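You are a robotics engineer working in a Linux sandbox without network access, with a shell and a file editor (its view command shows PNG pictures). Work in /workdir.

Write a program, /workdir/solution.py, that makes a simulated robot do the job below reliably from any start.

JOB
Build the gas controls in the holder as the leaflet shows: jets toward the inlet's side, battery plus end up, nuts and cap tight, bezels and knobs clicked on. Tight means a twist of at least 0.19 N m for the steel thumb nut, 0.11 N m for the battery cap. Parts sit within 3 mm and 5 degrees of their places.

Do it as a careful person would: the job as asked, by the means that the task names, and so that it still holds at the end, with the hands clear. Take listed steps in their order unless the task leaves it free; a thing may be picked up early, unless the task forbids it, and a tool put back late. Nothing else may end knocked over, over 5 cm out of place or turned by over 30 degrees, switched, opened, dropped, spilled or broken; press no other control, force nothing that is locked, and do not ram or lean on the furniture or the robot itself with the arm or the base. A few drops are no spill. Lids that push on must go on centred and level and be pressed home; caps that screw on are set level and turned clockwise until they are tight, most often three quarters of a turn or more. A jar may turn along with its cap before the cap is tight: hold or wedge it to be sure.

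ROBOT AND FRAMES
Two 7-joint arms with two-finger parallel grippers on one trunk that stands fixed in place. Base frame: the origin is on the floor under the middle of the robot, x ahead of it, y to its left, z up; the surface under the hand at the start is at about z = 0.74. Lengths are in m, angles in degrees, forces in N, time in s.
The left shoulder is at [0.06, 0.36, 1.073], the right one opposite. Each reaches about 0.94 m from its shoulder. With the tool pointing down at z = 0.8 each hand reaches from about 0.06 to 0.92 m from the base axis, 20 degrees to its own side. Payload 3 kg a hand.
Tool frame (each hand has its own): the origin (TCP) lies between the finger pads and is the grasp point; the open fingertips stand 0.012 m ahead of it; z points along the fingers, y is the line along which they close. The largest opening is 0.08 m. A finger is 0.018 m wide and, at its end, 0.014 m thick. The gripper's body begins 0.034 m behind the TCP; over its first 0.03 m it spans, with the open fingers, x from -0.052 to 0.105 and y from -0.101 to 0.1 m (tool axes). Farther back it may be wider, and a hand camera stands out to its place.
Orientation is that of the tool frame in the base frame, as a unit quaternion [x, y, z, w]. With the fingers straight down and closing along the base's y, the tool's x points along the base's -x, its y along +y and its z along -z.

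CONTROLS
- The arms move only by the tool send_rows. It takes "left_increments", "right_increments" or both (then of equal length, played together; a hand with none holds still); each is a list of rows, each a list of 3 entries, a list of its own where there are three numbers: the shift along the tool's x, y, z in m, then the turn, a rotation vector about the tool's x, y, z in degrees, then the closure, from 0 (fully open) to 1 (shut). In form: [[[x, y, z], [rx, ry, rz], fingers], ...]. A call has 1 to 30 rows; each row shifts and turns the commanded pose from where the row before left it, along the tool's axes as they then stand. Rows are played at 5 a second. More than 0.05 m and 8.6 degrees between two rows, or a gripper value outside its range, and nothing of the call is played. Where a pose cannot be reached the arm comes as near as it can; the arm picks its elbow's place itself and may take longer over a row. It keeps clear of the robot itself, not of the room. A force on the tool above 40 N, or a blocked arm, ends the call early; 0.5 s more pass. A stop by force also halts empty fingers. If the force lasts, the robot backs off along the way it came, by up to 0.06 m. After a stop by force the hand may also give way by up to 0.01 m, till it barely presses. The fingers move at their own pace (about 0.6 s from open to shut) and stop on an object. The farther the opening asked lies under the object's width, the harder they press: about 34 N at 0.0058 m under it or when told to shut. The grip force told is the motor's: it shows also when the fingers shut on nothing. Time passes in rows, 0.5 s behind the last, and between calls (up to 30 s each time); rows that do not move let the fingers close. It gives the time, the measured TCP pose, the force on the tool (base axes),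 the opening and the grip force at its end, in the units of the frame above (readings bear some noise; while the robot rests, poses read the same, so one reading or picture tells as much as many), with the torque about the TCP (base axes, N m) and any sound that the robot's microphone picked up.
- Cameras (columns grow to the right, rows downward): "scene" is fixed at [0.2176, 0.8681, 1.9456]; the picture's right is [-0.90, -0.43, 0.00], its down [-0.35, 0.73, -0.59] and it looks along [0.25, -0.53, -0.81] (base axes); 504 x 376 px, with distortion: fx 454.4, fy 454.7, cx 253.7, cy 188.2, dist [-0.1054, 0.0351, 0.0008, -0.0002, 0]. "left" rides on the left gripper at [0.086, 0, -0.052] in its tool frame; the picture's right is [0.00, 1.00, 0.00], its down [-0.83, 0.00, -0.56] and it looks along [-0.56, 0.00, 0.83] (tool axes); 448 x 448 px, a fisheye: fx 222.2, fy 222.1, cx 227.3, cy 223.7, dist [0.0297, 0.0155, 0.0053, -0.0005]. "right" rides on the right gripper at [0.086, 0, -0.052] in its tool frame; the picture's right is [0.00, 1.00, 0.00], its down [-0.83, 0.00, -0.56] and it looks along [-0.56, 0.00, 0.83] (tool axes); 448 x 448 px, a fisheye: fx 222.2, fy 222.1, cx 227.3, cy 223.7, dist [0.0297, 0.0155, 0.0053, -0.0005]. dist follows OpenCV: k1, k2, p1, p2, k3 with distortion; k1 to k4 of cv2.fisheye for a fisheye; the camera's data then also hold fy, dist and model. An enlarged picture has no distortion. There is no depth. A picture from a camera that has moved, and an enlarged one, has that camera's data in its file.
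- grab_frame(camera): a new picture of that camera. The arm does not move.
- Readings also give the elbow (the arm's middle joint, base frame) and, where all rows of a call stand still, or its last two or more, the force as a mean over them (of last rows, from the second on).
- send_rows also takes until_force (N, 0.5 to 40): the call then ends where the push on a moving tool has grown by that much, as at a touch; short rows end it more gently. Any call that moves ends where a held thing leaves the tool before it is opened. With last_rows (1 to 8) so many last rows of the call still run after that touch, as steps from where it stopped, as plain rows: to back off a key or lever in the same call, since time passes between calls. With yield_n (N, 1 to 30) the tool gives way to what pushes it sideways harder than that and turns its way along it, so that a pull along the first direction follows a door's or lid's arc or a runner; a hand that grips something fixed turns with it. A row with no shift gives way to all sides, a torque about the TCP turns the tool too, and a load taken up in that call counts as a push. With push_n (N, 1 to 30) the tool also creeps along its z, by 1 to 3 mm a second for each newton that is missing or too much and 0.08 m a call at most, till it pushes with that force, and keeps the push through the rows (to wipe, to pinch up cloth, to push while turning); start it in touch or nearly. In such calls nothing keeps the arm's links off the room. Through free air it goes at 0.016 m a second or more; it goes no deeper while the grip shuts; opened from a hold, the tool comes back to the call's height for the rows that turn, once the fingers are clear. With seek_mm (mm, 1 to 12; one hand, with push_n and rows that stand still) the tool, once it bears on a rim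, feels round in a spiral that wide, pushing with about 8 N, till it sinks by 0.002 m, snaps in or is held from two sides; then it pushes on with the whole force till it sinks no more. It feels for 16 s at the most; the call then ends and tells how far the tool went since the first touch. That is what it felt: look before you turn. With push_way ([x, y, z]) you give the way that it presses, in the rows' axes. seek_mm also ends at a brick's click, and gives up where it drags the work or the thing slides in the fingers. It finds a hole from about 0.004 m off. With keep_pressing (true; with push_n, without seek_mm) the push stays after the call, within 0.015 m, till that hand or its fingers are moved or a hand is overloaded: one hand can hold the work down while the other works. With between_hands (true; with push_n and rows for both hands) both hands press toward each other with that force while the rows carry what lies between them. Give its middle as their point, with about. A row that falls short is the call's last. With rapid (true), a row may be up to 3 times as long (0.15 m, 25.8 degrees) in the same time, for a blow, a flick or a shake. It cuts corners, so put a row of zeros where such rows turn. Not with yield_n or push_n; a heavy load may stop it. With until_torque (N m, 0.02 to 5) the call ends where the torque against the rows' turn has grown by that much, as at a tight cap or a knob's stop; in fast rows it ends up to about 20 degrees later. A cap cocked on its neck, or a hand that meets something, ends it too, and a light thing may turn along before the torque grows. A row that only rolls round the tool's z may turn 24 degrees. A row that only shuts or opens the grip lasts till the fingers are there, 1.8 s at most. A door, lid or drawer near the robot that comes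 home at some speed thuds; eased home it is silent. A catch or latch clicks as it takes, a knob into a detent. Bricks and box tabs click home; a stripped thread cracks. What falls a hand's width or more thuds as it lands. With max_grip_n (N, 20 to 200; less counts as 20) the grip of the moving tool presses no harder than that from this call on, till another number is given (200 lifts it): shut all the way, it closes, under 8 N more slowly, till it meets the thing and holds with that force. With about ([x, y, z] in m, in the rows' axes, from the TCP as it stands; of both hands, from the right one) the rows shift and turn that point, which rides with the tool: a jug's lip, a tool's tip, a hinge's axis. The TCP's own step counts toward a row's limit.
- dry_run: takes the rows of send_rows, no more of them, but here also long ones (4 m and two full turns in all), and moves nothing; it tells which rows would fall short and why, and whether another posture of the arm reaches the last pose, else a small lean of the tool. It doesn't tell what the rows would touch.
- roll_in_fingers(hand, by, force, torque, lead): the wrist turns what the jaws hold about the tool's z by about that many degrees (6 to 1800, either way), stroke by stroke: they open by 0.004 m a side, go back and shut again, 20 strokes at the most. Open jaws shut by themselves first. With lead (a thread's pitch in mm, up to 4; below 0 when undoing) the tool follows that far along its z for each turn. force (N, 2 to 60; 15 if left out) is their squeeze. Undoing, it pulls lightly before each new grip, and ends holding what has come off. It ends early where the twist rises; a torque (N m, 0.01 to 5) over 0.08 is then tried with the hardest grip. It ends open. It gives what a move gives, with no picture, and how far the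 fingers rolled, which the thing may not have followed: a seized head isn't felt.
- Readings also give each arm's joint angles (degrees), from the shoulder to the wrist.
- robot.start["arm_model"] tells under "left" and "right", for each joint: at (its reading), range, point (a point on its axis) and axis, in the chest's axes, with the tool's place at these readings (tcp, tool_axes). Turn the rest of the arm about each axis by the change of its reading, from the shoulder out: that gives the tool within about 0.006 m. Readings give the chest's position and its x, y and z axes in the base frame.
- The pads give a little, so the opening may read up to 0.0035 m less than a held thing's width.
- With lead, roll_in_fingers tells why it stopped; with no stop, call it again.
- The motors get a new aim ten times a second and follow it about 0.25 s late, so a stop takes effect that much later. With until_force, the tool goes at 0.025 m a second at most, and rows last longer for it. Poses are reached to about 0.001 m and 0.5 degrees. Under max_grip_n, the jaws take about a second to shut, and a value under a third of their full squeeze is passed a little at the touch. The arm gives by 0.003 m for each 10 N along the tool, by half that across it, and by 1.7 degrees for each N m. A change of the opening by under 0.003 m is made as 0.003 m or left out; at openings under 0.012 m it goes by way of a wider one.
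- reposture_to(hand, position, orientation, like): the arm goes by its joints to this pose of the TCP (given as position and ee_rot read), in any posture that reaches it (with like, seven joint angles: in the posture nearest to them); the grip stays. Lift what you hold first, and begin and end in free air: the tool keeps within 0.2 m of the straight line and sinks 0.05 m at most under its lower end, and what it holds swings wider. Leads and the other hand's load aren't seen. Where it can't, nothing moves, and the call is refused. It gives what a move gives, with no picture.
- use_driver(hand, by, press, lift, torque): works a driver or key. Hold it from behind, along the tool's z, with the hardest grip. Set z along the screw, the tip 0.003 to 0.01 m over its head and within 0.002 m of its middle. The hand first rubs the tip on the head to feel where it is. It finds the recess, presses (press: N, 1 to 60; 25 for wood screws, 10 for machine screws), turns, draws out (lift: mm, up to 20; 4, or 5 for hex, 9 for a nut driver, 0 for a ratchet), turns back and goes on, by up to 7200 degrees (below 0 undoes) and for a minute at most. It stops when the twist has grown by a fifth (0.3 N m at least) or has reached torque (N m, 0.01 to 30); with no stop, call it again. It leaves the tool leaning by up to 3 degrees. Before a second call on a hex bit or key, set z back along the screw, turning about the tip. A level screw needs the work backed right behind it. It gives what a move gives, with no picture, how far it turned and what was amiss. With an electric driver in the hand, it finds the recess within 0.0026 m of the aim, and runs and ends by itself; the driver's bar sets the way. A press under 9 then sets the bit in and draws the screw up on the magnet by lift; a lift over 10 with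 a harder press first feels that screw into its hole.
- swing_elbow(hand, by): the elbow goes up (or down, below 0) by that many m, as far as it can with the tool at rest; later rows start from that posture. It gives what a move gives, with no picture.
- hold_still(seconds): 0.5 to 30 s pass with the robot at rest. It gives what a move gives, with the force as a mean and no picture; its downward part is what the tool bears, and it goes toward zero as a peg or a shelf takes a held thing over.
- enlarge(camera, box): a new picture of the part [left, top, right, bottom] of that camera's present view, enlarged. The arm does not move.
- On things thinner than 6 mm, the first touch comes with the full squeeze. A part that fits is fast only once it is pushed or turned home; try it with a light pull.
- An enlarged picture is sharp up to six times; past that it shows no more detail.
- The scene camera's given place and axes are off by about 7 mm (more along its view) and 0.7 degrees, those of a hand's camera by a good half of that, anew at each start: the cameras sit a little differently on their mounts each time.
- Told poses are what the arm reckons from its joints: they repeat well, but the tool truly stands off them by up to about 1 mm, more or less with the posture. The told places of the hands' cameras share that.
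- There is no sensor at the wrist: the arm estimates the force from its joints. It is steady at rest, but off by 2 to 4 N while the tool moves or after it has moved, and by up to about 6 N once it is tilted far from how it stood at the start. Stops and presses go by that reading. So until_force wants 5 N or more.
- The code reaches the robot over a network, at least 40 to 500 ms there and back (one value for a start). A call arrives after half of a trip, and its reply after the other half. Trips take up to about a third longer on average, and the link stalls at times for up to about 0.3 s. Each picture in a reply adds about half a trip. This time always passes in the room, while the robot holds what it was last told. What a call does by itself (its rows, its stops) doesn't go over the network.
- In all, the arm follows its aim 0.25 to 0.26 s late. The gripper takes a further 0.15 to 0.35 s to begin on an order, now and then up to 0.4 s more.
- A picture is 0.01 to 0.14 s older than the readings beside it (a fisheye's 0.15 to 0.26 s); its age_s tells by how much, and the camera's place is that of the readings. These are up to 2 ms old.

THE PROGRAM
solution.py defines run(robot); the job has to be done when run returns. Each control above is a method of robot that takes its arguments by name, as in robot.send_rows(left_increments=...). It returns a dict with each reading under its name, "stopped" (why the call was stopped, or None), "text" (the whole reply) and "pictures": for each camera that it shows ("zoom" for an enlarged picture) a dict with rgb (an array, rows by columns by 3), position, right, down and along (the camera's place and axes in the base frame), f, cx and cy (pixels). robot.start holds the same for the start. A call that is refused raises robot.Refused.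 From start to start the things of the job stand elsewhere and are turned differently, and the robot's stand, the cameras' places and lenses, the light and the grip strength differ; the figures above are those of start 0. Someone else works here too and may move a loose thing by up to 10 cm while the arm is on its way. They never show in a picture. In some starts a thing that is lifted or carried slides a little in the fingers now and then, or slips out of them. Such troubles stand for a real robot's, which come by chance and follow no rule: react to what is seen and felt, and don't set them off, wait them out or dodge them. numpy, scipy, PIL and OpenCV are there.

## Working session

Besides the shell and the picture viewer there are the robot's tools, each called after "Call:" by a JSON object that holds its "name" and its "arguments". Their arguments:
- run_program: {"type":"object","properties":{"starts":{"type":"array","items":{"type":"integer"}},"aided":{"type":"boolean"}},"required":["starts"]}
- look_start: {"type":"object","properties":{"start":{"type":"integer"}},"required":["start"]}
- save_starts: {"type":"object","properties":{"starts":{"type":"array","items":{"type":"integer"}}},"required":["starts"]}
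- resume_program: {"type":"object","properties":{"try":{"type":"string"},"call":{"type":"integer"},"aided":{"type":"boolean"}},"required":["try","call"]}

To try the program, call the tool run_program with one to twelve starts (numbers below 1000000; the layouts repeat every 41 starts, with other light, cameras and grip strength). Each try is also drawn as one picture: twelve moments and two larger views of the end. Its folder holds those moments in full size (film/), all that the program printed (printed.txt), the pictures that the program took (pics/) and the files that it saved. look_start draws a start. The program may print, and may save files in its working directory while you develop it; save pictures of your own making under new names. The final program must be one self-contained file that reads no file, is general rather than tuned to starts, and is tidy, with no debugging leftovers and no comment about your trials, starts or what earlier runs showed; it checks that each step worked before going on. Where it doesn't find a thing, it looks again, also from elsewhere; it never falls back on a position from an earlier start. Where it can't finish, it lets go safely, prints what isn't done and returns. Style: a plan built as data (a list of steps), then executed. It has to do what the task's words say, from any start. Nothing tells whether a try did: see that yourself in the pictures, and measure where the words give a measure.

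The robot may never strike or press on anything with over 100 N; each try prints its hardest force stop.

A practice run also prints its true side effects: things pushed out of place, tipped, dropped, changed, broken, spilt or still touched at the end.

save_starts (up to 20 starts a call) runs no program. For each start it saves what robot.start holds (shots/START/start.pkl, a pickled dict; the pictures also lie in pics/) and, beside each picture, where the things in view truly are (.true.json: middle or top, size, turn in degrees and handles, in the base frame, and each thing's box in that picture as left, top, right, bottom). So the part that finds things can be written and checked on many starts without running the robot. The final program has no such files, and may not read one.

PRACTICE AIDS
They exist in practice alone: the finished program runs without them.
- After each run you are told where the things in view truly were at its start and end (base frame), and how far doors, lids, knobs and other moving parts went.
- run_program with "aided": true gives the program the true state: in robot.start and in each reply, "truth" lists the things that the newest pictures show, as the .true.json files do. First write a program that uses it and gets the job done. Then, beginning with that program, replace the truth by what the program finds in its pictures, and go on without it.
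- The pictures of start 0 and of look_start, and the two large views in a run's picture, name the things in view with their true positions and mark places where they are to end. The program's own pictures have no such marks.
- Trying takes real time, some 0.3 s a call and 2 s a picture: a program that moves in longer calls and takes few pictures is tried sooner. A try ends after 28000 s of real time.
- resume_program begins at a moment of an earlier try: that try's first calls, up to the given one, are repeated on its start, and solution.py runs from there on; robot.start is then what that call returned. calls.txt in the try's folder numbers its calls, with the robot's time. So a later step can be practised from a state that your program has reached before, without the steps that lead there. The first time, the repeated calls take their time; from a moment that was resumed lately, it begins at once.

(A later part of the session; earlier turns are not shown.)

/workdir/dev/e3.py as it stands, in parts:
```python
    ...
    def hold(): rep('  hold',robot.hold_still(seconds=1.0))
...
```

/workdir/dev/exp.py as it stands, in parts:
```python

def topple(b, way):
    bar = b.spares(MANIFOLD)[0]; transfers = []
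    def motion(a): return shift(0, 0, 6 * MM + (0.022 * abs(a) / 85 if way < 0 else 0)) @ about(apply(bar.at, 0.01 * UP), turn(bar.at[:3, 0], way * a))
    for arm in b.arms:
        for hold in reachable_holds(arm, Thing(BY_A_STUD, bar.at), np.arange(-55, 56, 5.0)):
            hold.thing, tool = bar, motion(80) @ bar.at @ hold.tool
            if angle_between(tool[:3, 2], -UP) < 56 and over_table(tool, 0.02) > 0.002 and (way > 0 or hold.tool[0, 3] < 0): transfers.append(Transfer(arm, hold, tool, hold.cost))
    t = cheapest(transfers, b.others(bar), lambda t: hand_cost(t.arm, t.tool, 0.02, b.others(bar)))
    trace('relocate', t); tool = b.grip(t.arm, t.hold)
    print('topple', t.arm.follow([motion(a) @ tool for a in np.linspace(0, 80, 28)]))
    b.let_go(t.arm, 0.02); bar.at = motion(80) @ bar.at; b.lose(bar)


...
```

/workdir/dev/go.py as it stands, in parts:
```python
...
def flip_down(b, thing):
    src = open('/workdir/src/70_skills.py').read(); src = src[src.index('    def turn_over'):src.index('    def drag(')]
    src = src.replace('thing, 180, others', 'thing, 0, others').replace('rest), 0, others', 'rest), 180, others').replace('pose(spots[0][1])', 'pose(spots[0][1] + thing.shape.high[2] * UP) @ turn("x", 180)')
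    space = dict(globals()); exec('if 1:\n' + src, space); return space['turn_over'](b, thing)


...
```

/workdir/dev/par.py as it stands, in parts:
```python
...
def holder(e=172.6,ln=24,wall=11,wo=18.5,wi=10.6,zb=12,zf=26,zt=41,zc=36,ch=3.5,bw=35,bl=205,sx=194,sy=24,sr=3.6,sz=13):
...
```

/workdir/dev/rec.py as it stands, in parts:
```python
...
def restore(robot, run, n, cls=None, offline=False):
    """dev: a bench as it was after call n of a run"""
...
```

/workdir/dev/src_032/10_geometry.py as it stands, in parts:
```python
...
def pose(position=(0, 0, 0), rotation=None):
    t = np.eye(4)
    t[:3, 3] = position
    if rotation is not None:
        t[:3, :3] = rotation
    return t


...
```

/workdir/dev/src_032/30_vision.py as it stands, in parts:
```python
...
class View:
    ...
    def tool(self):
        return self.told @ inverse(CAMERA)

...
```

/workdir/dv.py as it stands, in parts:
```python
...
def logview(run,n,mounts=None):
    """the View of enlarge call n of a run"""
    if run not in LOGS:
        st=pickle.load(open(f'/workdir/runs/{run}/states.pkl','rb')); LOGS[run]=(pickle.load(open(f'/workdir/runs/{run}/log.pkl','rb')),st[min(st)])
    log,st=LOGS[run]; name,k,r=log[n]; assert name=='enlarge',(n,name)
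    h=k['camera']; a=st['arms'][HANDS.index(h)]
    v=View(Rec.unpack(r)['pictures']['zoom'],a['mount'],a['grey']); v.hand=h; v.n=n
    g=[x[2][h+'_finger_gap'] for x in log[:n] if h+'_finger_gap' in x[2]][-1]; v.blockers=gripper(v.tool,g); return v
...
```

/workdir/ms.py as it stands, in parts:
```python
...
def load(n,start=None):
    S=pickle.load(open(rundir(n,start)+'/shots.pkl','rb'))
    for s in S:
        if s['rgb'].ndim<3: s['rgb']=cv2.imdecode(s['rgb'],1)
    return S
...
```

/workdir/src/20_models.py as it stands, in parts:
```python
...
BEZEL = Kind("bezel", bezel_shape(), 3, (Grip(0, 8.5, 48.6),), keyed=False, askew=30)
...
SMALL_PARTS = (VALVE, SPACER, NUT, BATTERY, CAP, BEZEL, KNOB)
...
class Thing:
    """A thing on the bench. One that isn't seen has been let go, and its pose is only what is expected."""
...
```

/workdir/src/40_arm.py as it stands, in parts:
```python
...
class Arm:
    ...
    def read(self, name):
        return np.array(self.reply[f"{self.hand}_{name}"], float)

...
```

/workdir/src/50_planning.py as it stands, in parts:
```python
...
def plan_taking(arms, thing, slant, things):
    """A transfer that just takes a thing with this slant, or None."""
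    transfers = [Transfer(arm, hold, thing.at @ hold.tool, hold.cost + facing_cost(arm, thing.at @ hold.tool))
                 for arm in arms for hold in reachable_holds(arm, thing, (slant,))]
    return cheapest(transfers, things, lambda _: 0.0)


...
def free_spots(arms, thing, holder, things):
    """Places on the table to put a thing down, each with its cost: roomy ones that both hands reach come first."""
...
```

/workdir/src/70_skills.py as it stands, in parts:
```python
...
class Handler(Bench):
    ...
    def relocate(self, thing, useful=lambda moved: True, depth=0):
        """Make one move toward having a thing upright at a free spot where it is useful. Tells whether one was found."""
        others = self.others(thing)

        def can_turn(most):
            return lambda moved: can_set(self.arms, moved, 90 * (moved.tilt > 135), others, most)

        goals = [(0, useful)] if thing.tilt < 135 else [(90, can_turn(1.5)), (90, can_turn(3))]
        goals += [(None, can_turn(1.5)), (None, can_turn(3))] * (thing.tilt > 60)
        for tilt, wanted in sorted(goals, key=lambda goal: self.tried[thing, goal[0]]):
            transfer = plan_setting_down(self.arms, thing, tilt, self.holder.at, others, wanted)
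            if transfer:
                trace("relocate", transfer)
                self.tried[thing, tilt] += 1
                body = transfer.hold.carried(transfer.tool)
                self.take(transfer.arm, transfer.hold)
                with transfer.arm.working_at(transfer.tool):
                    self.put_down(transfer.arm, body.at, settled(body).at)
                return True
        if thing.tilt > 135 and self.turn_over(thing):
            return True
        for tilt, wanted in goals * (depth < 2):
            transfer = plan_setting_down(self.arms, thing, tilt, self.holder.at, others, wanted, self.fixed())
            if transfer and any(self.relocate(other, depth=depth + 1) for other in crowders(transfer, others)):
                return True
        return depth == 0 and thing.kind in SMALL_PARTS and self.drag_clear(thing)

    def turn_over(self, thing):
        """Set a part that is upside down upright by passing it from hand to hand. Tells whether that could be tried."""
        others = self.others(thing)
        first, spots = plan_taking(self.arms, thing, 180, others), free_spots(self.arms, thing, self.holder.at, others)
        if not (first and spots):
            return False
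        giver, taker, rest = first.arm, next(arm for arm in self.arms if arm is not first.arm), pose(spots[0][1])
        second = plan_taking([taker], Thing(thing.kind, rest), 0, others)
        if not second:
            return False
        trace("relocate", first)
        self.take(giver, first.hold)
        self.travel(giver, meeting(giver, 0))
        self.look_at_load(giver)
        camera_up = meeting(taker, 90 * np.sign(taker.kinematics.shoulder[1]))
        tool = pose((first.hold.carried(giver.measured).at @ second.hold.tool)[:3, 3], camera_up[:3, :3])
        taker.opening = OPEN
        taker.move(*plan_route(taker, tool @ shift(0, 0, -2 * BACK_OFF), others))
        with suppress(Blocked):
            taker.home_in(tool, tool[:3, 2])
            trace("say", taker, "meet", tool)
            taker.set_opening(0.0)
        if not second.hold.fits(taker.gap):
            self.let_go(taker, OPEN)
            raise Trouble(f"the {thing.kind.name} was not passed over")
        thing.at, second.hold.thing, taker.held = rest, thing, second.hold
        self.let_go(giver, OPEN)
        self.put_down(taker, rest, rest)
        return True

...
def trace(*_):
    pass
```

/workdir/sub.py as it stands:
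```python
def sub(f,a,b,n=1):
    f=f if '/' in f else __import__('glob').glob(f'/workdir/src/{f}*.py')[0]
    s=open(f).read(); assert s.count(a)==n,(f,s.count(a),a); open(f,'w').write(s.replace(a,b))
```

Call:
{"name": "run_program", "arguments": {"starts": [8,14,17,21,25,28,22,7]}}

```text
start 8: the program ran to its end; ended at 615 s after 250 calls; force stops 0; side effects: none; picture: runs/033_start8/film.png
truly, at the start (base frame, m): gas manifold middle [0.74, 0.007, 0.774], turned -95.0 degrees; control strip middle [0.83, 0.018, 0.762], turned 90.0 degrees; gas valve middle [0.587, 0.099, 0.779], turned -105.0 degrees; gas valve middle [0.746, 0.471, 0.779], turned -4.0 degrees; gas valve middle [0.55, 0.305, 0.779], turned -25.0 degrees; white spacer middle [0.818, 0.297, 0.747], turned 91.0 degrees; white spacer middle [0.535, 0.176, 0.758], turned -89.0 degrees; teal battery middle [0.583, -0.566, 0.765], turned 87.0 degrees; black bezel middle [0.55, 0.025, 0.747], turned -46.0 degrees; small silver knob middle [0.542, -0.18, 0.753], turned 150.0 degrees; black bezel middle [0.547, -0.383, 0.747], turned -49.0 degrees; small silver knob middle [0.855, -0.24, 0.753], turned -179.0 degrees; black bezel middle [0.604, -0.259, 0.761], turned 98.0 degrees; small silver knob middle [0.705, -0.482, 0.76], turned -162.0 degrees; steel thumb nut middle [0.645, -0.061, 0.759], turned 48.0 degrees; steel thumb nut middle [0.826, 0.428, 0.747], turned -123.0 degrees
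truly, at the end (base frame, m): gas manifold middle [0.651, -0.013, 0.801], turned -90.0 degrees; control strip middle [0.83, 0.018, 0.762], turned 90.0 degrees; gas valve middle [0.587, 0.099, 0.779], turned -105.0 degrees; gas valve middle [0.746, 0.471, 0.779], turned -4.0 degrees; gas valve middle [0.55, 0.305, 0.779], turned -25.0 degrees; white spacer middle [0.818, 0.297, 0.747], turned 91.0 degrees; white spacer middle [0.535, 0.176, 0.758], turned -89.0 degrees; teal battery middle [0.583, -0.566, 0.765], turned 87.0 degrees; black bezel middle [0.42, -0.017, 0.747], turned -15.0 degrees; small silver knob middle [0.542, -0.18, 0.753], turned 150.0 degrees; black bezel middle [0.547, -0.383, 0.747], turned -49.0 degrees; small silver knob middle [0.855, -0.24, 0.753], turned -179.0 degrees; black bezel middle [0.604, -0.259, 0.761], turned 98.0 degrees; small silver knob middle [0.705, -0.482, 0.76], turned -162.0 degrees; steel thumb nut middle [0.429, 0.116, 0.747], turned 48.0 degrees; steel thumb nut middle [0.826, 0.428, 0.747], turned -123.0 degrees
built 1 real 640

start 14: the program ran to its end; ended at 463 s after 189 calls; force stops 0; side effects: none; picture: runs/033_start14/film.png
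truly, at the start (base frame, m): gas manifold middle [0.704, -0.052, 0.774], turned -90.0 degrees; control strip middle [0.776, -0.013, 0.762], turned -91.0 degrees; gas valve middle [0.514, 0.214, 0.793], turned -158.0 degrees; gas valve middle [0.653, 0.316, 0.793], turned -29.0 degrees; gas valve middle [0.501, -0.037, 0.779], turned 152.0 degrees; white spacer middle [0.645, 0.428, 0.758], turned 15.0 degrees; white spacer middle [0.629, 0.379, 0.772], turned 35.0 degrees; teal battery middle [0.892, -0.261, 0.765], turned 18.0 degrees; black bezel middle [0.501, -0.512, 0.747], turned 81.0 degrees; small silver knob middle [0.801, -0.409, 0.753], turned 7.0 degrees; black bezel middle [0.739, -0.286, 0.761], turned -94.0 degrees; small silver knob middle [0.727, -0.547, 0.753], turned 46.0 degrees; black bezel middle [0.519, -0.419, 0.747], turned -4.0 degrees; small silver knob middle [0.654, -0.568, 0.753], turned -101.0 degrees; steel thumb nut middle [0.792, 0.289, 0.747], turned 109.0 degrees; steel thumb nut middle [0.582, -0.03, 0.759], turned 48.0 degrees
truly, at the end (base frame, m): gas manifold middle [0.601, -0.063, 0.801], turned -90.0 degrees; control strip middle [0.776, -0.013, 0.762], turned -91.0 degrees; gas valve middle [0.514, 0.214, 0.793], turned -158.0 degrees; gas valve middle [0.653, 0.316, 0.793], turned -29.0 degrees; gas valve middle [0.501, -0.037, 0.779], turned 152.0 degrees; white spacer middle [0.645, 0.428, 0.758], turned 15.0 degrees; white spacer middle [0.629, 0.379, 0.772], turned 35.0 degrees; teal battery middle [0.892, -0.261, 0.765], turned 18.0 degrees; black bezel middle [0.501, -0.512, 0.747], turned 81.0 degrees; small silver knob middle [0.801, -0.409, 0.753], turned 7.0 degrees; black bezel middle [0.739, -0.286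, 0.761], turned -94.0 degrees; small silver knob middle [0.727, -0.547, 0.753], turned 46.0 degrees; black bezel middle [0.519, -0.419, 0.747], turned -4.0 degrees; small silver knob middle [0.654, -0.568, 0.753], turned -101.0 degrees; steel thumb nut middle [0.792, 0.289, 0.747], turned 109.0 degrees; steel thumb nut middle [0.379, 0.097, 0.747], turned 75.0 degrees
built 1 real 530

start 17: the program ran to its end; ended at 262 s after 124 calls; force stops 0; side effects: none; picture: runs/033_start17/film.png
truly, at the start (base frame, m): gas manifold middle [0.717, -0.077, 0.774], turned -89.0 degrees; control strip middle [0.852, -0.037, 0.762], turned -89.0 degrees; gas valve middle [0.848, 0.281, 0.779], turned -94.0 degrees; gas valve middle [0.641, 0.006, 0.791], turned -109.0 degrees; gas valve middle [0.551, 0.199, 0.779], turned 45.0 degrees; white spacer middle [0.835, 0.182, 0.758], turned 43.0 degrees; white spacer middle [0.575, 0.046, 0.758], turned -12.0 degrees; teal battery middle [0.876, -0.272, 0.765], turned 118.0 degrees; black bezel middle [0.584, -0.314, 0.751], turned -109.0 degrees; small silver knob middle [0.724, -0.562, 0.753], turned -135.0 degrees; black bezel middle [0.823, -0.334, 0.751], turned -165.0 degrees; small silver knob middle [0.668, -0.397, 0.767], turned -134.0 degrees; black bezel middle [0.631, -0.572, 0.747], turned -106.0 degrees; small silver knob middle [0.584, -0.442, 0.761], turned 45.0 degrees; steel thumb nut middle [0.543, 0.089, 0.747], turned 33.0 degrees; steel thumb nut middle [0.545, -0.027, 0.747], turned -114.0 degrees
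truly, at the end (base frame, m): gas manifold middle [0.717, -0.077, 0.774], turned -89.0 degrees; control strip middle [0.852, -0.037, 0.762], turned -89.0 degrees; gas valve middle [0.848, 0.281, 0.779], turned -94.0 degrees; gas valve middle [0.641, 0.006, 0.791], turned -109.0 degrees; gas valve middle [0.551, 0.199, 0.779], turned 45.0 degrees; white spacer middle [0.835, 0.182, 0.758], turned 43.0 degrees; white spacer middle [0.575, 0.046, 0.758], turned -12.0 degrees; teal battery middle [0.876, -0.272, 0.765], turned 118.0 degrees; black bezel middle [0.584, -0.314, 0.751], turned -109.0 degrees; small silver knob middle [0.724, -0.562, 0.753], turned -135.0 degrees; black bezel middle [0.823, -0.334, 0.751], turned -165.0 degrees; small silver knob middle [0.668, -0.397, 0.767], turned -134.0 degrees; black bezel middle [0.631, -0.572, 0.747], turned -106.0 degrees; small silver knob middle [0.584, -0.442, 0.761], turned 45.0 degrees; steel thumb nut middle [0.543, 0.089, 0.747], turned 33.0 degrees; steel thumb nut middle [0.545, -0.027, 0.747], turned -114.0 degrees
Traceback (most recent call last):
  File "solution.py", line 2378, in trace
    t = a[-1]; g = t.hold.thing.at @ t.hold.tool
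                   ^^^^^^
AttributeError: 'NoneType' object has no attribute 'hold'
built 0 real 360

start 21: the program ran to its end; ended at 310 s after 128 calls; force stops 0; side effects: none; picture: runs/033_start21/film.png
truly, at the start (base frame, m): gas manifold middle [0.621, 0.113, 0.774], turned -96.0 degrees; control strip middle [0.732, 0.069, 0.762], turned -87.0 degrees; gas valve middle [0.459, 0.392, 0.779], turned -150.0 degrees; gas valve middle [0.448, 0.156, 0.752], turned -11.0 degrees; gas valve middle [0.75, 0.482, 0.779], turned 144.0 degrees; white spacer middle [0.716, 0.444, 0.747], turned 96.0 degrees; white spacer middle [0.722, 0.297, 0.758], turned 91.0 degrees; teal battery middle [0.622, -0.428, 0.765], turned -17.0 degrees; black bezel middle [0.473, 0.081, 0.747], turned 74.0 degrees; small silver knob middle [0.737, -0.185, 0.753], turned -123.0 degrees; black bezel middle [0.526, -0.001, 0.759], turned 114.0 degrees; small silver knob middle [0.468, -0.213, 0.753], turned 164.0 degrees; black bezel middle [0.486, -0.348, 0.754], turned -63.0 degrees; small silver knob middle [0.697, -0.359, 0.767], turned -144.0 degrees; steel thumb nut middle [0.623, 0.376, 0.761], turned -77.0 degrees; steel thumb nut middle [0.437, 0.212, 0.747], turned 39.0 degrees
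truly, at the end (base frame, m): gas manifold middle [0.621, 0.113, 0.774], turned -96.0 degrees; control strip middle [0.732, 0.069, 0.762], turned -87.0 degrees; gas valve middle [0.459, 0.392, 0.779], turned -150.0 degrees; gas valve middle [0.448, 0.156, 0.752], turned -11.0 degrees; gas valve middle [0.75, 0.482, 0.779], turned 144.0 degrees; white spacer middle [0.716, 0.444, 0.747], turned 96.0 degrees; white spacer middle [0.722, 0.297, 0.758], turned 91.0 degrees; teal battery middle [0.622, -0.428, 0.765], turned -17.0 degrees; black bezel middle [0.473, 0.081, 0.747], turned 74.0 degrees; small silver knob middle [0.737, -0.185, 0.753], turned -123.0 degrees; black bezel middle [0.526, -0.001, 0.759], turned 114.0 degrees; small silver knob middle [0.468, -0.213, 0.753], turned 164.0 degrees; black bezel middle [0.486, -0.348, 0.754], turned -63.0 degrees; small silver knob middle [0.697, -0.359, 0.767], turned -144.0 degrees; steel thumb nut middle [0.623, 0.376, 0.761], turned -77.0 degrees; steel thumb nut middle [0.437, 0.212, 0.747], turned 39.0 degrees
Traceback (most recent call last):
  File "solution.py", line 2378, in trace
    t = a[-1]; g = t.hold.thing.at @ t.hold.tool
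                   ^^^^^^
AttributeError: 'NoneType' object has no attribute 'hold'
built 0 real 401

start 25: the program ran to its end; ended at 243 s after 120 calls; force stops 0; side effects: none; picture: runs/033_start25/film.png
truly, at the start (base frame, m): gas manifold middle [0.79, -0.013, 0.774], turned -93.0 degrees; control strip middle [0.892, -0.017, 0.762], turned -94.0 degrees; gas valve middle [0.61, 0.14, 0.779], turned -146.0 degrees; gas valve middle [0.62, 0.006, 0.779], turned 111.0 degrees; gas valve middle [0.636, 0.223, 0.793], turned -117.0 degrees; white spacer middle [0.877, 0.328, 0.758], turned -95.0 degrees; white spacer middle [0.682, 0.038, 0.77], turned -129.0 degrees; teal battery middle [0.591, -0.07, 0.765], turned -23.0 degrees; black bezel middle [0.599, -0.177, 0.747], turned 42.0 degrees; small silver knob middle [0.752, -0.221, 0.762], turned 18.0 degrees; black bezel middle [0.875, -0.397, 0.751], turned -27.0 degrees; small silver knob middle [0.619, -0.413, 0.753], turned 103.0 degrees; black bezel middle [0.904, -0.303, 0.747], turned 97.0 degrees; small silver knob middle [0.622, -0.306, 0.753], turned 4.0 degrees; steel thumb nut middle [0.734, 0.487, 0.747], turned 174.0 degrees; steel thumb nut middle [0.579, 0.277, 0.752], turned -88.0 degrees
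truly, at the end (base frame, m): gas manifold middle [0.79, -0.013, 0.774], turned -93.0 degrees; control strip middle [0.892, -0.017, 0.762], turned -94.0 degrees; gas valve middle [0.61, 0.14, 0.779], turned -146.0 degrees; gas valve middle [0.62, 0.006, 0.779], turned 111.0 degrees; gas valve middle [0.636, 0.223, 0.793], turned -117.0 degrees; white spacer middle [0.877, 0.328, 0.758], turned -95.0 degrees; white spacer middle [0.682, 0.038, 0.77], turned -129.0 degrees; teal battery middle [0.591, -0.07, 0.765], turned -23.0 degrees; black bezel middle [0.599, -0.177, 0.747], turned 42.0 degrees; small silver knob middle [0.752, -0.221, 0.762], turned 18.0 degrees; black bezel middle [0.875, -0.397, 0.751], turned -27.0 degrees; small silver knob middle [0.619, -0.413, 0.753], turned 103.0 degrees; black bezel middle [0.904, -0.303, 0.747], turned 97.0 degrees; small silver knob middle [0.622, -0.306, 0.753], turned 4.0 degrees; steel thumb nut middle [0.734, 0.487, 0.747], turned 174.0 degrees; steel thumb nut middle [0.579, 0.277, 0.752], turned -88.0 degrees
Traceback (most recent call last):
  File "solution.py", line 2378, in trace
    t = a[-1]; g = t.hold.thing.at @ t.hold.tool
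                   ^^^^^^
AttributeError: 'NoneType' object has no attribute 'hold'
built 0 real 339

start 28: the program ran to its end; ended at 279 s after 114 calls; force stops 0; side effects: none; picture: runs/033_start28/film.png
truly, at the start (base frame, m): gas manifold middle [0.79, 0.075, 0.774], turned -93.0 degrees; control strip middle [0.885, 0.049, 0.762], turned -95.0 degrees; gas valve middle [0.613, 0.344, 0.779], turned 55.0 degrees; gas valve middle [0.613, 0.428, 0.779], turned -85.0 degrees; gas valve middle [0.831, 0.504, 0.779], turned -32.0 degrees; white spacer middle [0.663, 0.351, 0.772], turned -109.0 degrees; white spacer middle [0.862, 0.351, 0.758], turned 147.0 degrees; teal battery middle [0.944, -0.258, 0.765], turned 135.0 degrees; black bezel middle [0.701, 0.117, 0.759], turned 40.0 degrees; small silver knob middle [0.659, -0.449, 0.753], turned -17.0 degrees; black bezel middle [0.768, -0.458, 0.747], turned -151.0 degrees; small silver knob middle [0.875, -0.229, 0.761], turned -17.0 degrees; black bezel middle [0.786, -0.384, 0.761], turned -5.0 degrees; small silver knob middle [0.654, -0.316, 0.767], turned 151.0 degrees; steel thumb nut middle [0.639, 0.483, 0.752], turned -119.0 degrees; steel thumb nut middle [0.744, 0.537, 0.747], turned 43.0 degrees
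truly, at the end (base frame, m): gas manifold middle [0.79, 0.075, 0.774], turned -93.0 degrees; control strip middle [0.885, 0.049, 0.762], turned -95.0 degrees; gas valve middle [0.613, 0.344, 0.779], turned 55.0 degrees; gas valve middle [0.613, 0.428, 0.779], turned -85.0 degrees; gas valve middle [0.831, 0.504, 0.779], turned -32.0 degrees; white spacer middle [0.663, 0.351, 0.772], turned -109.0 degrees; white spacer middle [0.862, 0.351, 0.758], turned 147.0 degrees; teal battery middle [0.944, -0.258, 0.765], turned 135.0 degrees; black bezel middle [0.701, 0.117, 0.759], turned 40.0 degrees; small silver knob middle [0.659, -0.449, 0.753], turned -17.0 degrees; black bezel middle [0.768, -0.458, 0.747], turned -151.0 degrees; small silver knob middle [0.875, -0.229, 0.761], turned -17.0 degrees; black bezel middle [0.786, -0.384, 0.761], turned -5.0 degrees; small silver knob middle [0.654, -0.316, 0.767], turned 151.0 degrees; steel thumb nut middle [0.639, 0.483, 0.752], turned -119.0 degrees; steel thumb nut middle [0.744, 0.537, 0.747], turned 43.0 degrees
Traceback (most recent call last):
  File "solution.py", line 2378, in trace
    t = a[-1]; g = t.hold.thing.at @ t.hold.tool
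                   ^^^^^^
AttributeError: 'NoneType' object has no attribute 'hold'
built 0 real 362

start 22: the program ran to its end; ended at 422 s after 196 calls; force stops 0; side effects: none; picture: runs/033_start22/film.png
truly, at the start (base frame, m): gas manifold middle [0.65, -0.058, 0.774], turned -89.0 degrees; control strip middle [0.747, -0.048, 0.762], turned -93.0 degrees; gas valve middle [0.587, 0.447, 0.779], turned 0.0 degrees; gas valve middle [0.549, -0.031, 0.791], turned 150.0 degrees; gas valve middle [0.468, 0.081, 0.779], turned 117.0 degrees; white spacer middle [0.454, 0.356, 0.772], turned -137.0 degrees; white spacer middle [0.665, 0.421, 0.758], turned 168.0 degrees; teal battery middle [0.336, -0.084, 0.765], turned -135.0 degrees; black bezel middle [0.481, -0.293, 0.751], turned 115.0 degrees; small silver knob middle [0.512, -0.125, 0.765], turned 21.0 degrees; black bezel middle [0.578, -0.571, 0.747], turned -43.0 degrees; small silver knob middle [0.472, -0.45, 0.761], turned -133.0 degrees; black bezel middle [0.696, -0.29, 0.761], turned -64.0 degrees; small silver knob middle [0.621, -0.348, 0.767], turned -118.0 degrees; steel thumb nut middle [0.369, 0.208, 0.752], turned 118.0 degrees; steel thumb nut middle [0.55, 0.175, 0.75], turned -152.0 degrees
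truly, at the end (base frame, m): gas manifold middle [0.551, -0.064, 0.801], turned -90.0 degrees; control strip middle [0.747, -0.048, 0.762], turned -93.0 degrees; gas valve middle [0.587, 0.447, 0.779], turned 0.0 degrees; gas valve middle [0.358, -0.203, 0.779], turned 120.0 degrees; gas valve middle [0.468, 0.081, 0.779], turned 117.0 degrees; white spacer middle [0.454, 0.356, 0.772], turned -137.0 degrees; white spacer middle [0.665, 0.421, 0.758], turned 168.0 degrees; teal battery middle [0.336, -0.084, 0.765], turned -135.0 degrees; black bezel middle [0.481, -0.293, 0.751], turned 115.0 degrees; small silver knob middle [0.331, 0.038, 0.753], turned 60.0 degrees; black bezel middle [0.578, -0.571, 0.747], turned -43.0 degrees; small silver knob middle [0.472, -0.45, 0.761], turned -133.0 degrees; black bezel middle [0.696, -0.29, 0.761], turned -64.0 degrees; small silver knob middle [0.621, -0.348, 0.767], turned -118.0 degrees; steel thumb nut middle [0.369, 0.208, 0.752], turned 118.0 degrees; steel thumb nut middle [0.55, 0.175, 0.75], turned -152.0 degrees
built 1 real 513

start 7: the program ran to its end; ended at 621 s after 320 calls; force stops 0; side effects: none; picture: runs/033_start7/film.png
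truly, at the start (base frame, m): gas manifold middle [0.628, 0.174, 0.774], turned -86.0 degrees; control strip middle [0.724, 0.137, 0.762], turned -90.0 degrees; gas valve middle [0.577, 0.642, 0.752], turned -123.0 degrees; gas valve middle [0.727, 0.605, 0.779], turned -97.0 degrees; gas valve middle [0.743, 0.353, 0.771], turned -132.0 degrees; white spacer middle [0.53, 0.208, 0.77], turned -173.0 degrees; white spacer middle [0.57, 0.655, 0.758], turned -133.0 degrees; teal battery middle [0.794, -0.131, 0.765], turned -1.0 degrees; black bezel middle [0.559, -0.072, 0.761], turned 44.0 degrees; small silver knob middle [0.701, -0.089, 0.767], turned 124.0 degrees; black bezel middle [0.443, -0.135, 0.747], turned -69.0 degrees; small silver knob middle [0.626, -0.208, 0.767], turned 164.0 degrees; black bezel middle [0.522, 0.097, 0.759], turned -95.0 degrees; small silver knob middle [0.537, -0.254, 0.767], turned 39.0 degrees; steel thumb nut middle [0.488, 0.427, 0.747], turned -51.0 degrees; steel thumb nut middle [0.49, 0.363, 0.747], turned 146.0 degrees
truly, at the end (base frame, m): gas manifold middle [0.551, 0.136, 0.801], turned -90.0 degrees; control strip middle [0.724, 0.137, 0.762], turned -90.0 degrees; gas valve middle [0.577, 0.642, 0.752], turned -123.0 degrees; gas valve middle [0.727, 0.605, 0.779], turned -97.0 degrees; gas valve middle [0.743, 0.353, 0.771], turned -132.0 degrees; white spacer middle [0.358, -0.003, 0.758], turned 141.0 degrees; white spacer middle [0.57, 0.655, 0.758], turned -133.0 degrees; teal battery middle [0.794, -0.131, 0.765], turned -1.0 degrees; black bezel middle [0.559, -0.072, 0.761], turned 44.0 degrees; small silver knob middle [0.701, -0.089, 0.767], turned 124.0 degrees; black bezel middle [0.443,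 -0.135, 0.747], turned -69.0 degrees; small silver knob middle [0.626, -0.208, 0.767], turned 164.0 degrees; black bezel middle [0.725, 0.195, 0.768], turned -95.0 degrees; small silver knob middle [0.537, -0.254, 0.767], turned 39.0 degrees; steel thumb nut middle [0.488, 0.427, 0.747], turned -51.0 degrees; steel thumb nut middle [0.49, 0.363, 0.747], turned 146.0 degrees
built 1 real 730
```

```bash
cd /workdir; for s in 8 14 22 7; do echo "--- $s"; sed -n '/^MARK/,$p' runs/033_start$s/full.txt | cut -c1-190 | head -24; done
```

```text
--- 8
MARK 121 t 377
== 121 relocate bezel right cost 2.5 from [0.55  0.026 0.747] tilt 0 hold [ 0.   0.  16.5] slant 0.0 yaw 44 lean 0 -> [0.55  0.026 0.756] yaw 44 lean 0
125 measure bezel [0.5493 0.0247 0.7464] tilt 0.2 sup 0.67 like 1.00 [-0.47 -0.87 -0.14] mm [ 0.13 -0.15 -0.31] deg
129 grasp right err [-0.56  0.73 -0.23] mm [ 0.15 -0.06 -0.03] deg
135 load gap 47.3 sup 0.68 d [ 0.24  0.32 -0.25] [-0.38  0.21 10.85]
140 meet at [ 0.01  0.41 -0.06] F [1.3 1.6 2.3] T [ 0.26 -0.33 -0.01] gap 0.08 []
150 load gap 47.0 sup 0.49 d [ 0.01  0.01 -0.01] [-0.03 -1.18 -2.28]
158 measure bezel [0.4276 0.1165 0.7472] tilt 179.7 sup 0.60 like 1.00 [-0.61  0.04 -1.45] mm [-0.17  0.21  0.03] deg
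FLIP True
== 158 relocate bezel right cost 11.7 from [0.428 0.117 0.747] tilt 180 hold [-0.   0.  -1.5] slant 175.0 yaw 45 lean 5 -> [0.432 0.003 0.766] yaw 60 lean 55
167 measure bezel [0.4274 0.1156 0.7465] tilt 179.7 sup 0.63 like 1.00 [-0.2   0.98  0.74] mm [0.17 0.25 0.15] deg
171 grasp right err [ 0.63  0.73 -0.87] mm [-0.06  0.02 -0.22] deg
175 load gap 45.6 sup 0.54 d [-0.03  0.25 -0.19] [-0.07 -0.04 -0.33]
183 measure bezel [ 0.4356 -0.0074  0.7421] tilt 83.4 sup 0.10 like 0.85 [ 21.78 -10.14  10.91] mm [-5.01 -4.33 -0.11] deg
FLIP BACK True [0, 0, 180]
== 189 relocate nut left cost 2.2 from [ 0.645 -0.061  0.759] tilt 0 hold [ 0.  0. 15.] slant 0.0 yaw -30 lean 0 -> [0.428 0.117 0.755] yaw -30 lean 0
193 measure nut [ 0.6447 -0.0608  0.76  ] tilt 0.5 sup 0.77 like 0.94 [-0.07 -0.19  0.62] mm [0.18 0.49 0.51] deg
197 grasp left err [-0.01  0.43 -0.13] mm [ 0.32 -0.56 -0.14] deg
201 load gap 23.8 sup 0.79 d [ 0.24 -0.01  0.01] [ 0.18  0.81 -4.57]
209 measure nut [0.4291 0.1164 0.7475] tilt 0.0 sup 0.78 like 0.92 [ 0.96 -0.15  0.01] mm [0.04 0.03 0.43] deg
MARK 209 t 559
== 209 fit manifold right cost 2.1 from [0.739 0.007 0.773] tilt 0 hold [ 0.   0.  16.5] slant 0 yaw 85 lean 0 -> [ 0.638 -0.013  0.783] yaw 90 lean 0
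219 aim [0.05 0.24 0.  ] mm [ 0.    0.   -0.09] deg sup 0.55
223 measure manifold [0.7391 0.0068 0.7735] tilt 0.2 sup 0.60 like 0.96 [ 0.68 -0.12  0.74] mm [-0.23  0.03  0.1 ] deg
--- 14
MARK 126 t 401
FLIP False
== 126 relocate nut right cost 1.9 from [ 0.582 -0.03   0.762] tilt 0 hold [ 0.  0. 15.] slant 0.0 yaw 33 lean 0 -> [0.379 0.098 0.755] yaw 60 lean 0
132 measure nut [ 0.5819 -0.029   0.7596] tilt 0.7 sup 0.69 like 0.93 [-0.13 -0.54 -2.03] mm [ 0.7  -0.   -1.25] deg
136 grasp right err [ 0.16 -0.37  0.07] mm [-0.11 -0.03 -0.05] deg
140 load gap 23.6 sup 0.82 d [ 0.48  0.44 -0.17] [-0.    0.02 -0.  ]
150 measure nut [0.379  0.0978 0.7474] tilt 0.1 sup 0.77 like 0.92 [-0.16  0.13 -0.11] mm [0.01 0.07 0.02] deg
MARK 150 t 465
== 150 fit manifold left cost 2.0 from [ 0.704 -0.053  0.774] tilt 0 hold [ 0.   0.  16.5] slant 0 yaw -90 lean 0 -> [ 0.589 -0.062  0.783] yaw -90 lean 0
159 aim [1.26 0.06 0.21] mm [ 0.    0.   -0.04] deg sup 0.58
163 measure manifold [ 0.7046 -0.0524  0.7736] tilt 0.3 sup 0.67 like 1.00 [-0.07 -0.    0.15] mm [-0.3  -0.06  0.13] deg
167 grasp left err [-0.02 -0.12 -0.04] mm [-0.08  0.24 -0.29] deg
171 load gap 20.0 sup 0.67 d [0.31 0.24 0.02] [ 0.35 -0.34  0.18]
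174 load gap 20.0 sup 0.86 d [-0.02  0.    0.08] [-0.   -0.   -0.02]
178 entry at [ 0.27 -0.1  17.5 ] F [ 0.1  0.1 -2.3] T [0.01 0.   0.17] gap 0.02 []
179 press at [-0.03  0.   -0.3 ] F [ 0.   0.1 -3. ] T [-0.04  0.05  0.16] gap 0.02 ['stop 15 (left hand): for']
185 measure manifold [ 0.601  -0.0635  0.8008] tilt 0.1 sup 0.74 like 1.00 [ 0.17  0.18 -0.32] mm [ 0.11 -0.05 -0.08] deg
MARK 185 t 523
185 placed manifold [ 0.15  0.14 -0.28] mm [ 0.   -0.   -0.08] deg
MARK 185 t 523
--- 22
MARK 117 t 317
== 117 relocate knob right cost 0.8 from [ 0.512 -0.126  0.765] tilt 0 hold [ 0.  0. 18.] slant 0.0 yaw 20 lean 0 -> [0.331 0.038 0.758] yaw 60 lean 0
121 measure knob [ 0.5125 -0.1255  0.7647] tilt 0.6 sup 0.66 like 0.99 [ 0.56  0.67 -0.46] mm [-0.36 -0.52  0.62] deg
125 grasp right err [-0.17 -0.29  0.11] mm [0.11 0.02 0.21] deg
129 load gap 37.4 sup 0.65 d [ 0.09  0.27 -0.17] [-0.   -0.32 -0.23]
139 measure knob [0.3315 0.0379 0.753 ] tilt 0.5 sup 0.70 like 0.98 [ 0.76 -0.7  -0.79] mm [-0.14 -0.45 -0.34] deg
MARK 139 t 400
== 139 relocate valve right cost 0.7 from [ 0.548 -0.032  0.791] tilt 0 hold [ 0.8  0.  45. ] slant 0.0 yaw 60 lean 0 -> [ 0.37  -0.197  0.799] yaw 30 lean 0
143 measure valve [ 0.5495 -0.0317  0.7901] tilt 0.1 sup 0.60 like 0.94 [-1.33 -0.68 -1.23] mm [0.13 0.05 0.37] deg
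147 grasp right err [-0.26  0.01 -0.51] mm [0.14 0.21 0.18] deg
151 load gap 6.1 sup 0.57 d [-0.03  0.21 -0.55] [-0.    0.34  0.09]
159 measure valve [ 0.3591 -0.2032  0.7784] tilt 0.2 sup 0.58 like 0.91 [0.48 0.5  0.11] mm [ 0.03  0.18 -0.34] deg
MARK 159 t 449
== 159 fit manifold left cost 1.9 from [ 0.65  -0.059  0.773] tilt 0 hold [ 0.   0.  16.5] slant 0 yaw -89 lean 0 -> [ 0.54  -0.063  0.783] yaw -90 lean 0
168 aim [ 0.16 -1.08  0.25] mm [ 0.  0. -0.] deg sup 0.54
172 measure manifold [ 0.6494 -0.0582  0.7738] tilt 0.4 sup 0.64 like 0.97 [-0.98 -1.05  0.61] mm [-0.38  0.06 -0.25] deg
176 grasp left err [-0.01  0.58 -0.06] mm [0.08 0.41 0.16] deg
180 load gap 19.8 sup 0.77 d [-0.04  0.17  0.18] [ 0.28 -0.42 -0.11]
183 load gap 19.8 sup 0.76 d [-0.03 -0.08  0.01] [-0.3  -0.05  0.01]
187 entry at [ 0.13  0.13 17.67] F [ 0.  -0.2 -3.7] T [0.02 0.03 0.07] gap 0.0198 []
188 press at [ 0.33 -0.17 -0.23] F [-0.4 -0.2 -2. ] T [ 0.23 -0.04  0.27] gap 0.0198 ['stop 16 (left hand): for']
194 measure manifold [ 0.551  -0.0639  0.8007] tilt 0.2 sup 0.68 like 1.00 [ 0.22  0.29 -0.27] mm [ 0.18 -0.02 -0.04] deg
MARK 194 t 509
194 placed manifold [ 0.21  0.23 -0.24] mm [ 0.   -0.   -0.04] deg
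--- 7
MARK 147 t 412
== 147 relocate bezel left cost 1.4 from [0.522 0.098 0.759] tilt 0 hold [ 0.  0. 14.] slant 0.0 yaw -30 lean 0 -> [0.522 0.098 0.766] yaw -30 lean 0
151 measure bezel [0.5219 0.0978 0.758 ] tilt 0.8 sup 0.58 like 0.96 [ 0.1  -0.05 -0.7 ] mm [-0.36 -0.77  2.  ] deg
155 grasp left err [-0.57  0.38 -0.52] mm [-0.19  0.17  0.32] deg
159 load gap 47.2 sup 0.65 d [ 0.39  0.23 -0.96] [-0.17 -0.24 -5.64]
167 measure bezel [0.7253 0.196  0.7678] tilt 0.5 sup 0.61 like 0.97 [ 1.02 -1.52  2.04] mm [-0.16 -0.47  0.24] deg
PERCHED bezel [0.7253 0.196  0.7678]
254 top bezel [-59.   1.  30.] tilt 2 sup 0.53 like 0.98 True cl 1.7
missing [] [array([ 0.442 , -0.1346,  0.7465]), array([ 0.5583, -0.071 ,  0.7599]), array([0.7253, 0.1961, 0.7676])]
== 254 relocate spacer left cost 0.1 from [0.53  0.208 0.77 ] tilt 0 hold [ 0.  0. 25.] slant 0.0 yaw -14 lean 0 -> [ 0.358 -0.003  0.765] yaw -60 lean 0
259 measure spacer [0.5296 0.2085 0.7697] tilt 0.2 sup 0.74 like 0.91 [-0.13  0.05 -0.27] mm [ 0.07  0.21 -0.01] deg
263 grasp left err [-0.09  0.29  0.02] mm [ 0.23 -0.03 -0.1 ] deg
267 load gap 14.4 sup 0.71 d [ 0.85  0.26 -0.58] [-0.24 -0.34  3.82]
275 measure spacer [ 0.358  -0.0022  0.7577] tilt 0.3 sup 0.72 like 0.87 [-0.33  0.24 -0.28] mm [ 0.09  0.26 -0.  ] deg
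MARK 275 t 653
== 275 fit manifold right cost 2.3 from [0.628 0.174 0.772] tilt 0 hold [ 0.   0.  16.5] slant 0 yaw 94 lean 0 -> [0.538 0.138 0.782] yaw 90 lean 0
289 aim [ 0.16 -0.03  0.22] mm [ 0.    0.   -0.02] deg sup 0.56
293 measure manifold [0.6272 0.1739 0.773 ] tilt 0.2 sup 0.67 like 0.94 [ 0.04 -0.64  0.82] mm [ 0.09 -0.14  0.41] deg
297 grasp right err [-0.04 -0.64  0.79] mm [-0.   -0.    0.09] deg
302 load gap 19.8 sup 0.81 d [-1.17 -0.18  1.52] [-0.26  0.07 -0.06]
306 load gap 19.8 sup 0.88 d [-0.1   0.14 -0.01] [0.23 0.01 0.01]
310 entry at [-0.13  0.34 18.47] F [ 0.7  0.2 -3.2] T [0.06 0.06 0.13] gap 0.0198 []
311 press at [-0.13 -0.46  0.27] F [1.4 1.3 0.3] T [-0.22  0.07  0.2 ] gap 0.0198 ['stop 15 (right hand): fo']
317 measure manifold [0.5505 0.1367 0.8001] tilt 0.3 sup 0.75 like 0.98 [0.89 0.71 0.21] mm [ 0.2  -0.17 -0.02] deg
```

```bash
cd /workdir; cat > /tmp/e8.py <<'EOF'
from sub import sub
sub('70','''        goals += [(None, can_turn(1.5)), (None, can_turn(3))] * (thing.tilt > 60)
''','''        goals += [(None, can_turn(1.5)), (None, can_turn(3))] * (thing.tilt > 60)
        if thing.kind is BEZEL and thing.tilt > 135:
            goals = [(None, lambda moved: True)]
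            if self.turn_over(thing):
                return True
''')
sub('70','''        if thing.tilt > 135 and self.turn_over(thing):
            return True
''','''        if thing.kind in SMALL_PARTS and thing.tilt > 135 and self.turn_over(thing):
            return True
''')
sub('70','''        first, spots = plan_taking(self.arms, thing, 180, others), free_spots(self.arms, thing, self.holder.at, others)
        if not (first and spots):
            return False
        giver, taker, rest = first.arm, next(arm for arm in self.arms if arm is not first.arm), pose(spots[0][1])
        second = plan_taking([taker], Thing(thing.kind, rest), 0, others)
        if not second:
            return False
''','''        first = plan_taking(self.arms, thing, 180, others)
        rests = [Thing(thing.kind, pose(spot)) for _, spot in free_spots(self.arms, thing, self.holder.at, others)]
        takers = [arm for arm in self.arms if first and arm is not first.arm]
        second = next(filter(None, (plan_taking(takers, rest, 0, others) for rest in rests)), None)
        if not second:
            return False
        giver, taker, rest = first.arm, second.arm, second.hold.thing.at
''')
s=open('dev/go.py').read()
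s=s.replace("""replace('rest), 0, others', 'rest), 180, others').replace('pose(spots[0][1])', 'pose(spots[0][1] + thing""","""replace('rest, 0, others', 'rest, 180, others').replace('pose(spot)', 'pose(spot + thing""")
open('dev/go.py','w').write(s)
s=open('dev/exp.py').read()
s=s.replace("def topple(b, way):\n","def topple(b, way):\n    A = 55 if way > 0 else 70\n").replace("motion(80)","motion(A)").replace("0, 80, 28","0, A, 28")
open('dev/exp.py','w').write(s)
EOF
./py /tmp/e8.py; cat > /tmp/t6.py <<'EOF'
from dv import *
exec(open('dev/exp.py').read().replace("    trace('relocate', t); tool = b.grip","    print(len(transfers), t and (t.cost, t.hold.slant, t.hold.tool[:3,3])); return\n    tool = b.grip"))
for s in (17,21,25,28,22,7,8,14):
    run=f'033_start{s}'; st=pickle.load(open(f'runs/{run}/states.pkl','rb')); rec,bn=restore(None,run,min(st),Builder,True)
    print(s); topple(bn,1); topple(bn,-1)
EOF
./py /tmp/t6.py
```

```text
17
230 None
219 None
21
507 (np.float64(2.2015134914096), np.float64(50.0), array([-0.16 ,  0.   ,  0.042]))
86 None
25
74 (np.float64(4.261167617885491), np.float64(-15.0), array([0.16  , 0.    , 0.0595]))
57 None
28
75 (np.float64(3.1379114147217786), np.float64(-10.0), array([0.16 , 0.   , 0.054]))
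34 None
22
408 (np.float64(1.7394307127657846), np.float64(-35.0), array([-0.16 ,  0.   ,  0.054]))
188 None
7
450 (np.float64(1.3317800287261574), np.float64(30.0), array([0.16 , 0.   , 0.054]))
0 None
8
190 (np.float64(2.2079629438189636), np.float64(25.0), array([0.16 , 0.   , 0.042]))
116 None
14
270 (np.float64(2.2497068141905565), np.float64(-25.0), array([-0.16 ,  0.   ,  0.054]))
217 None
```

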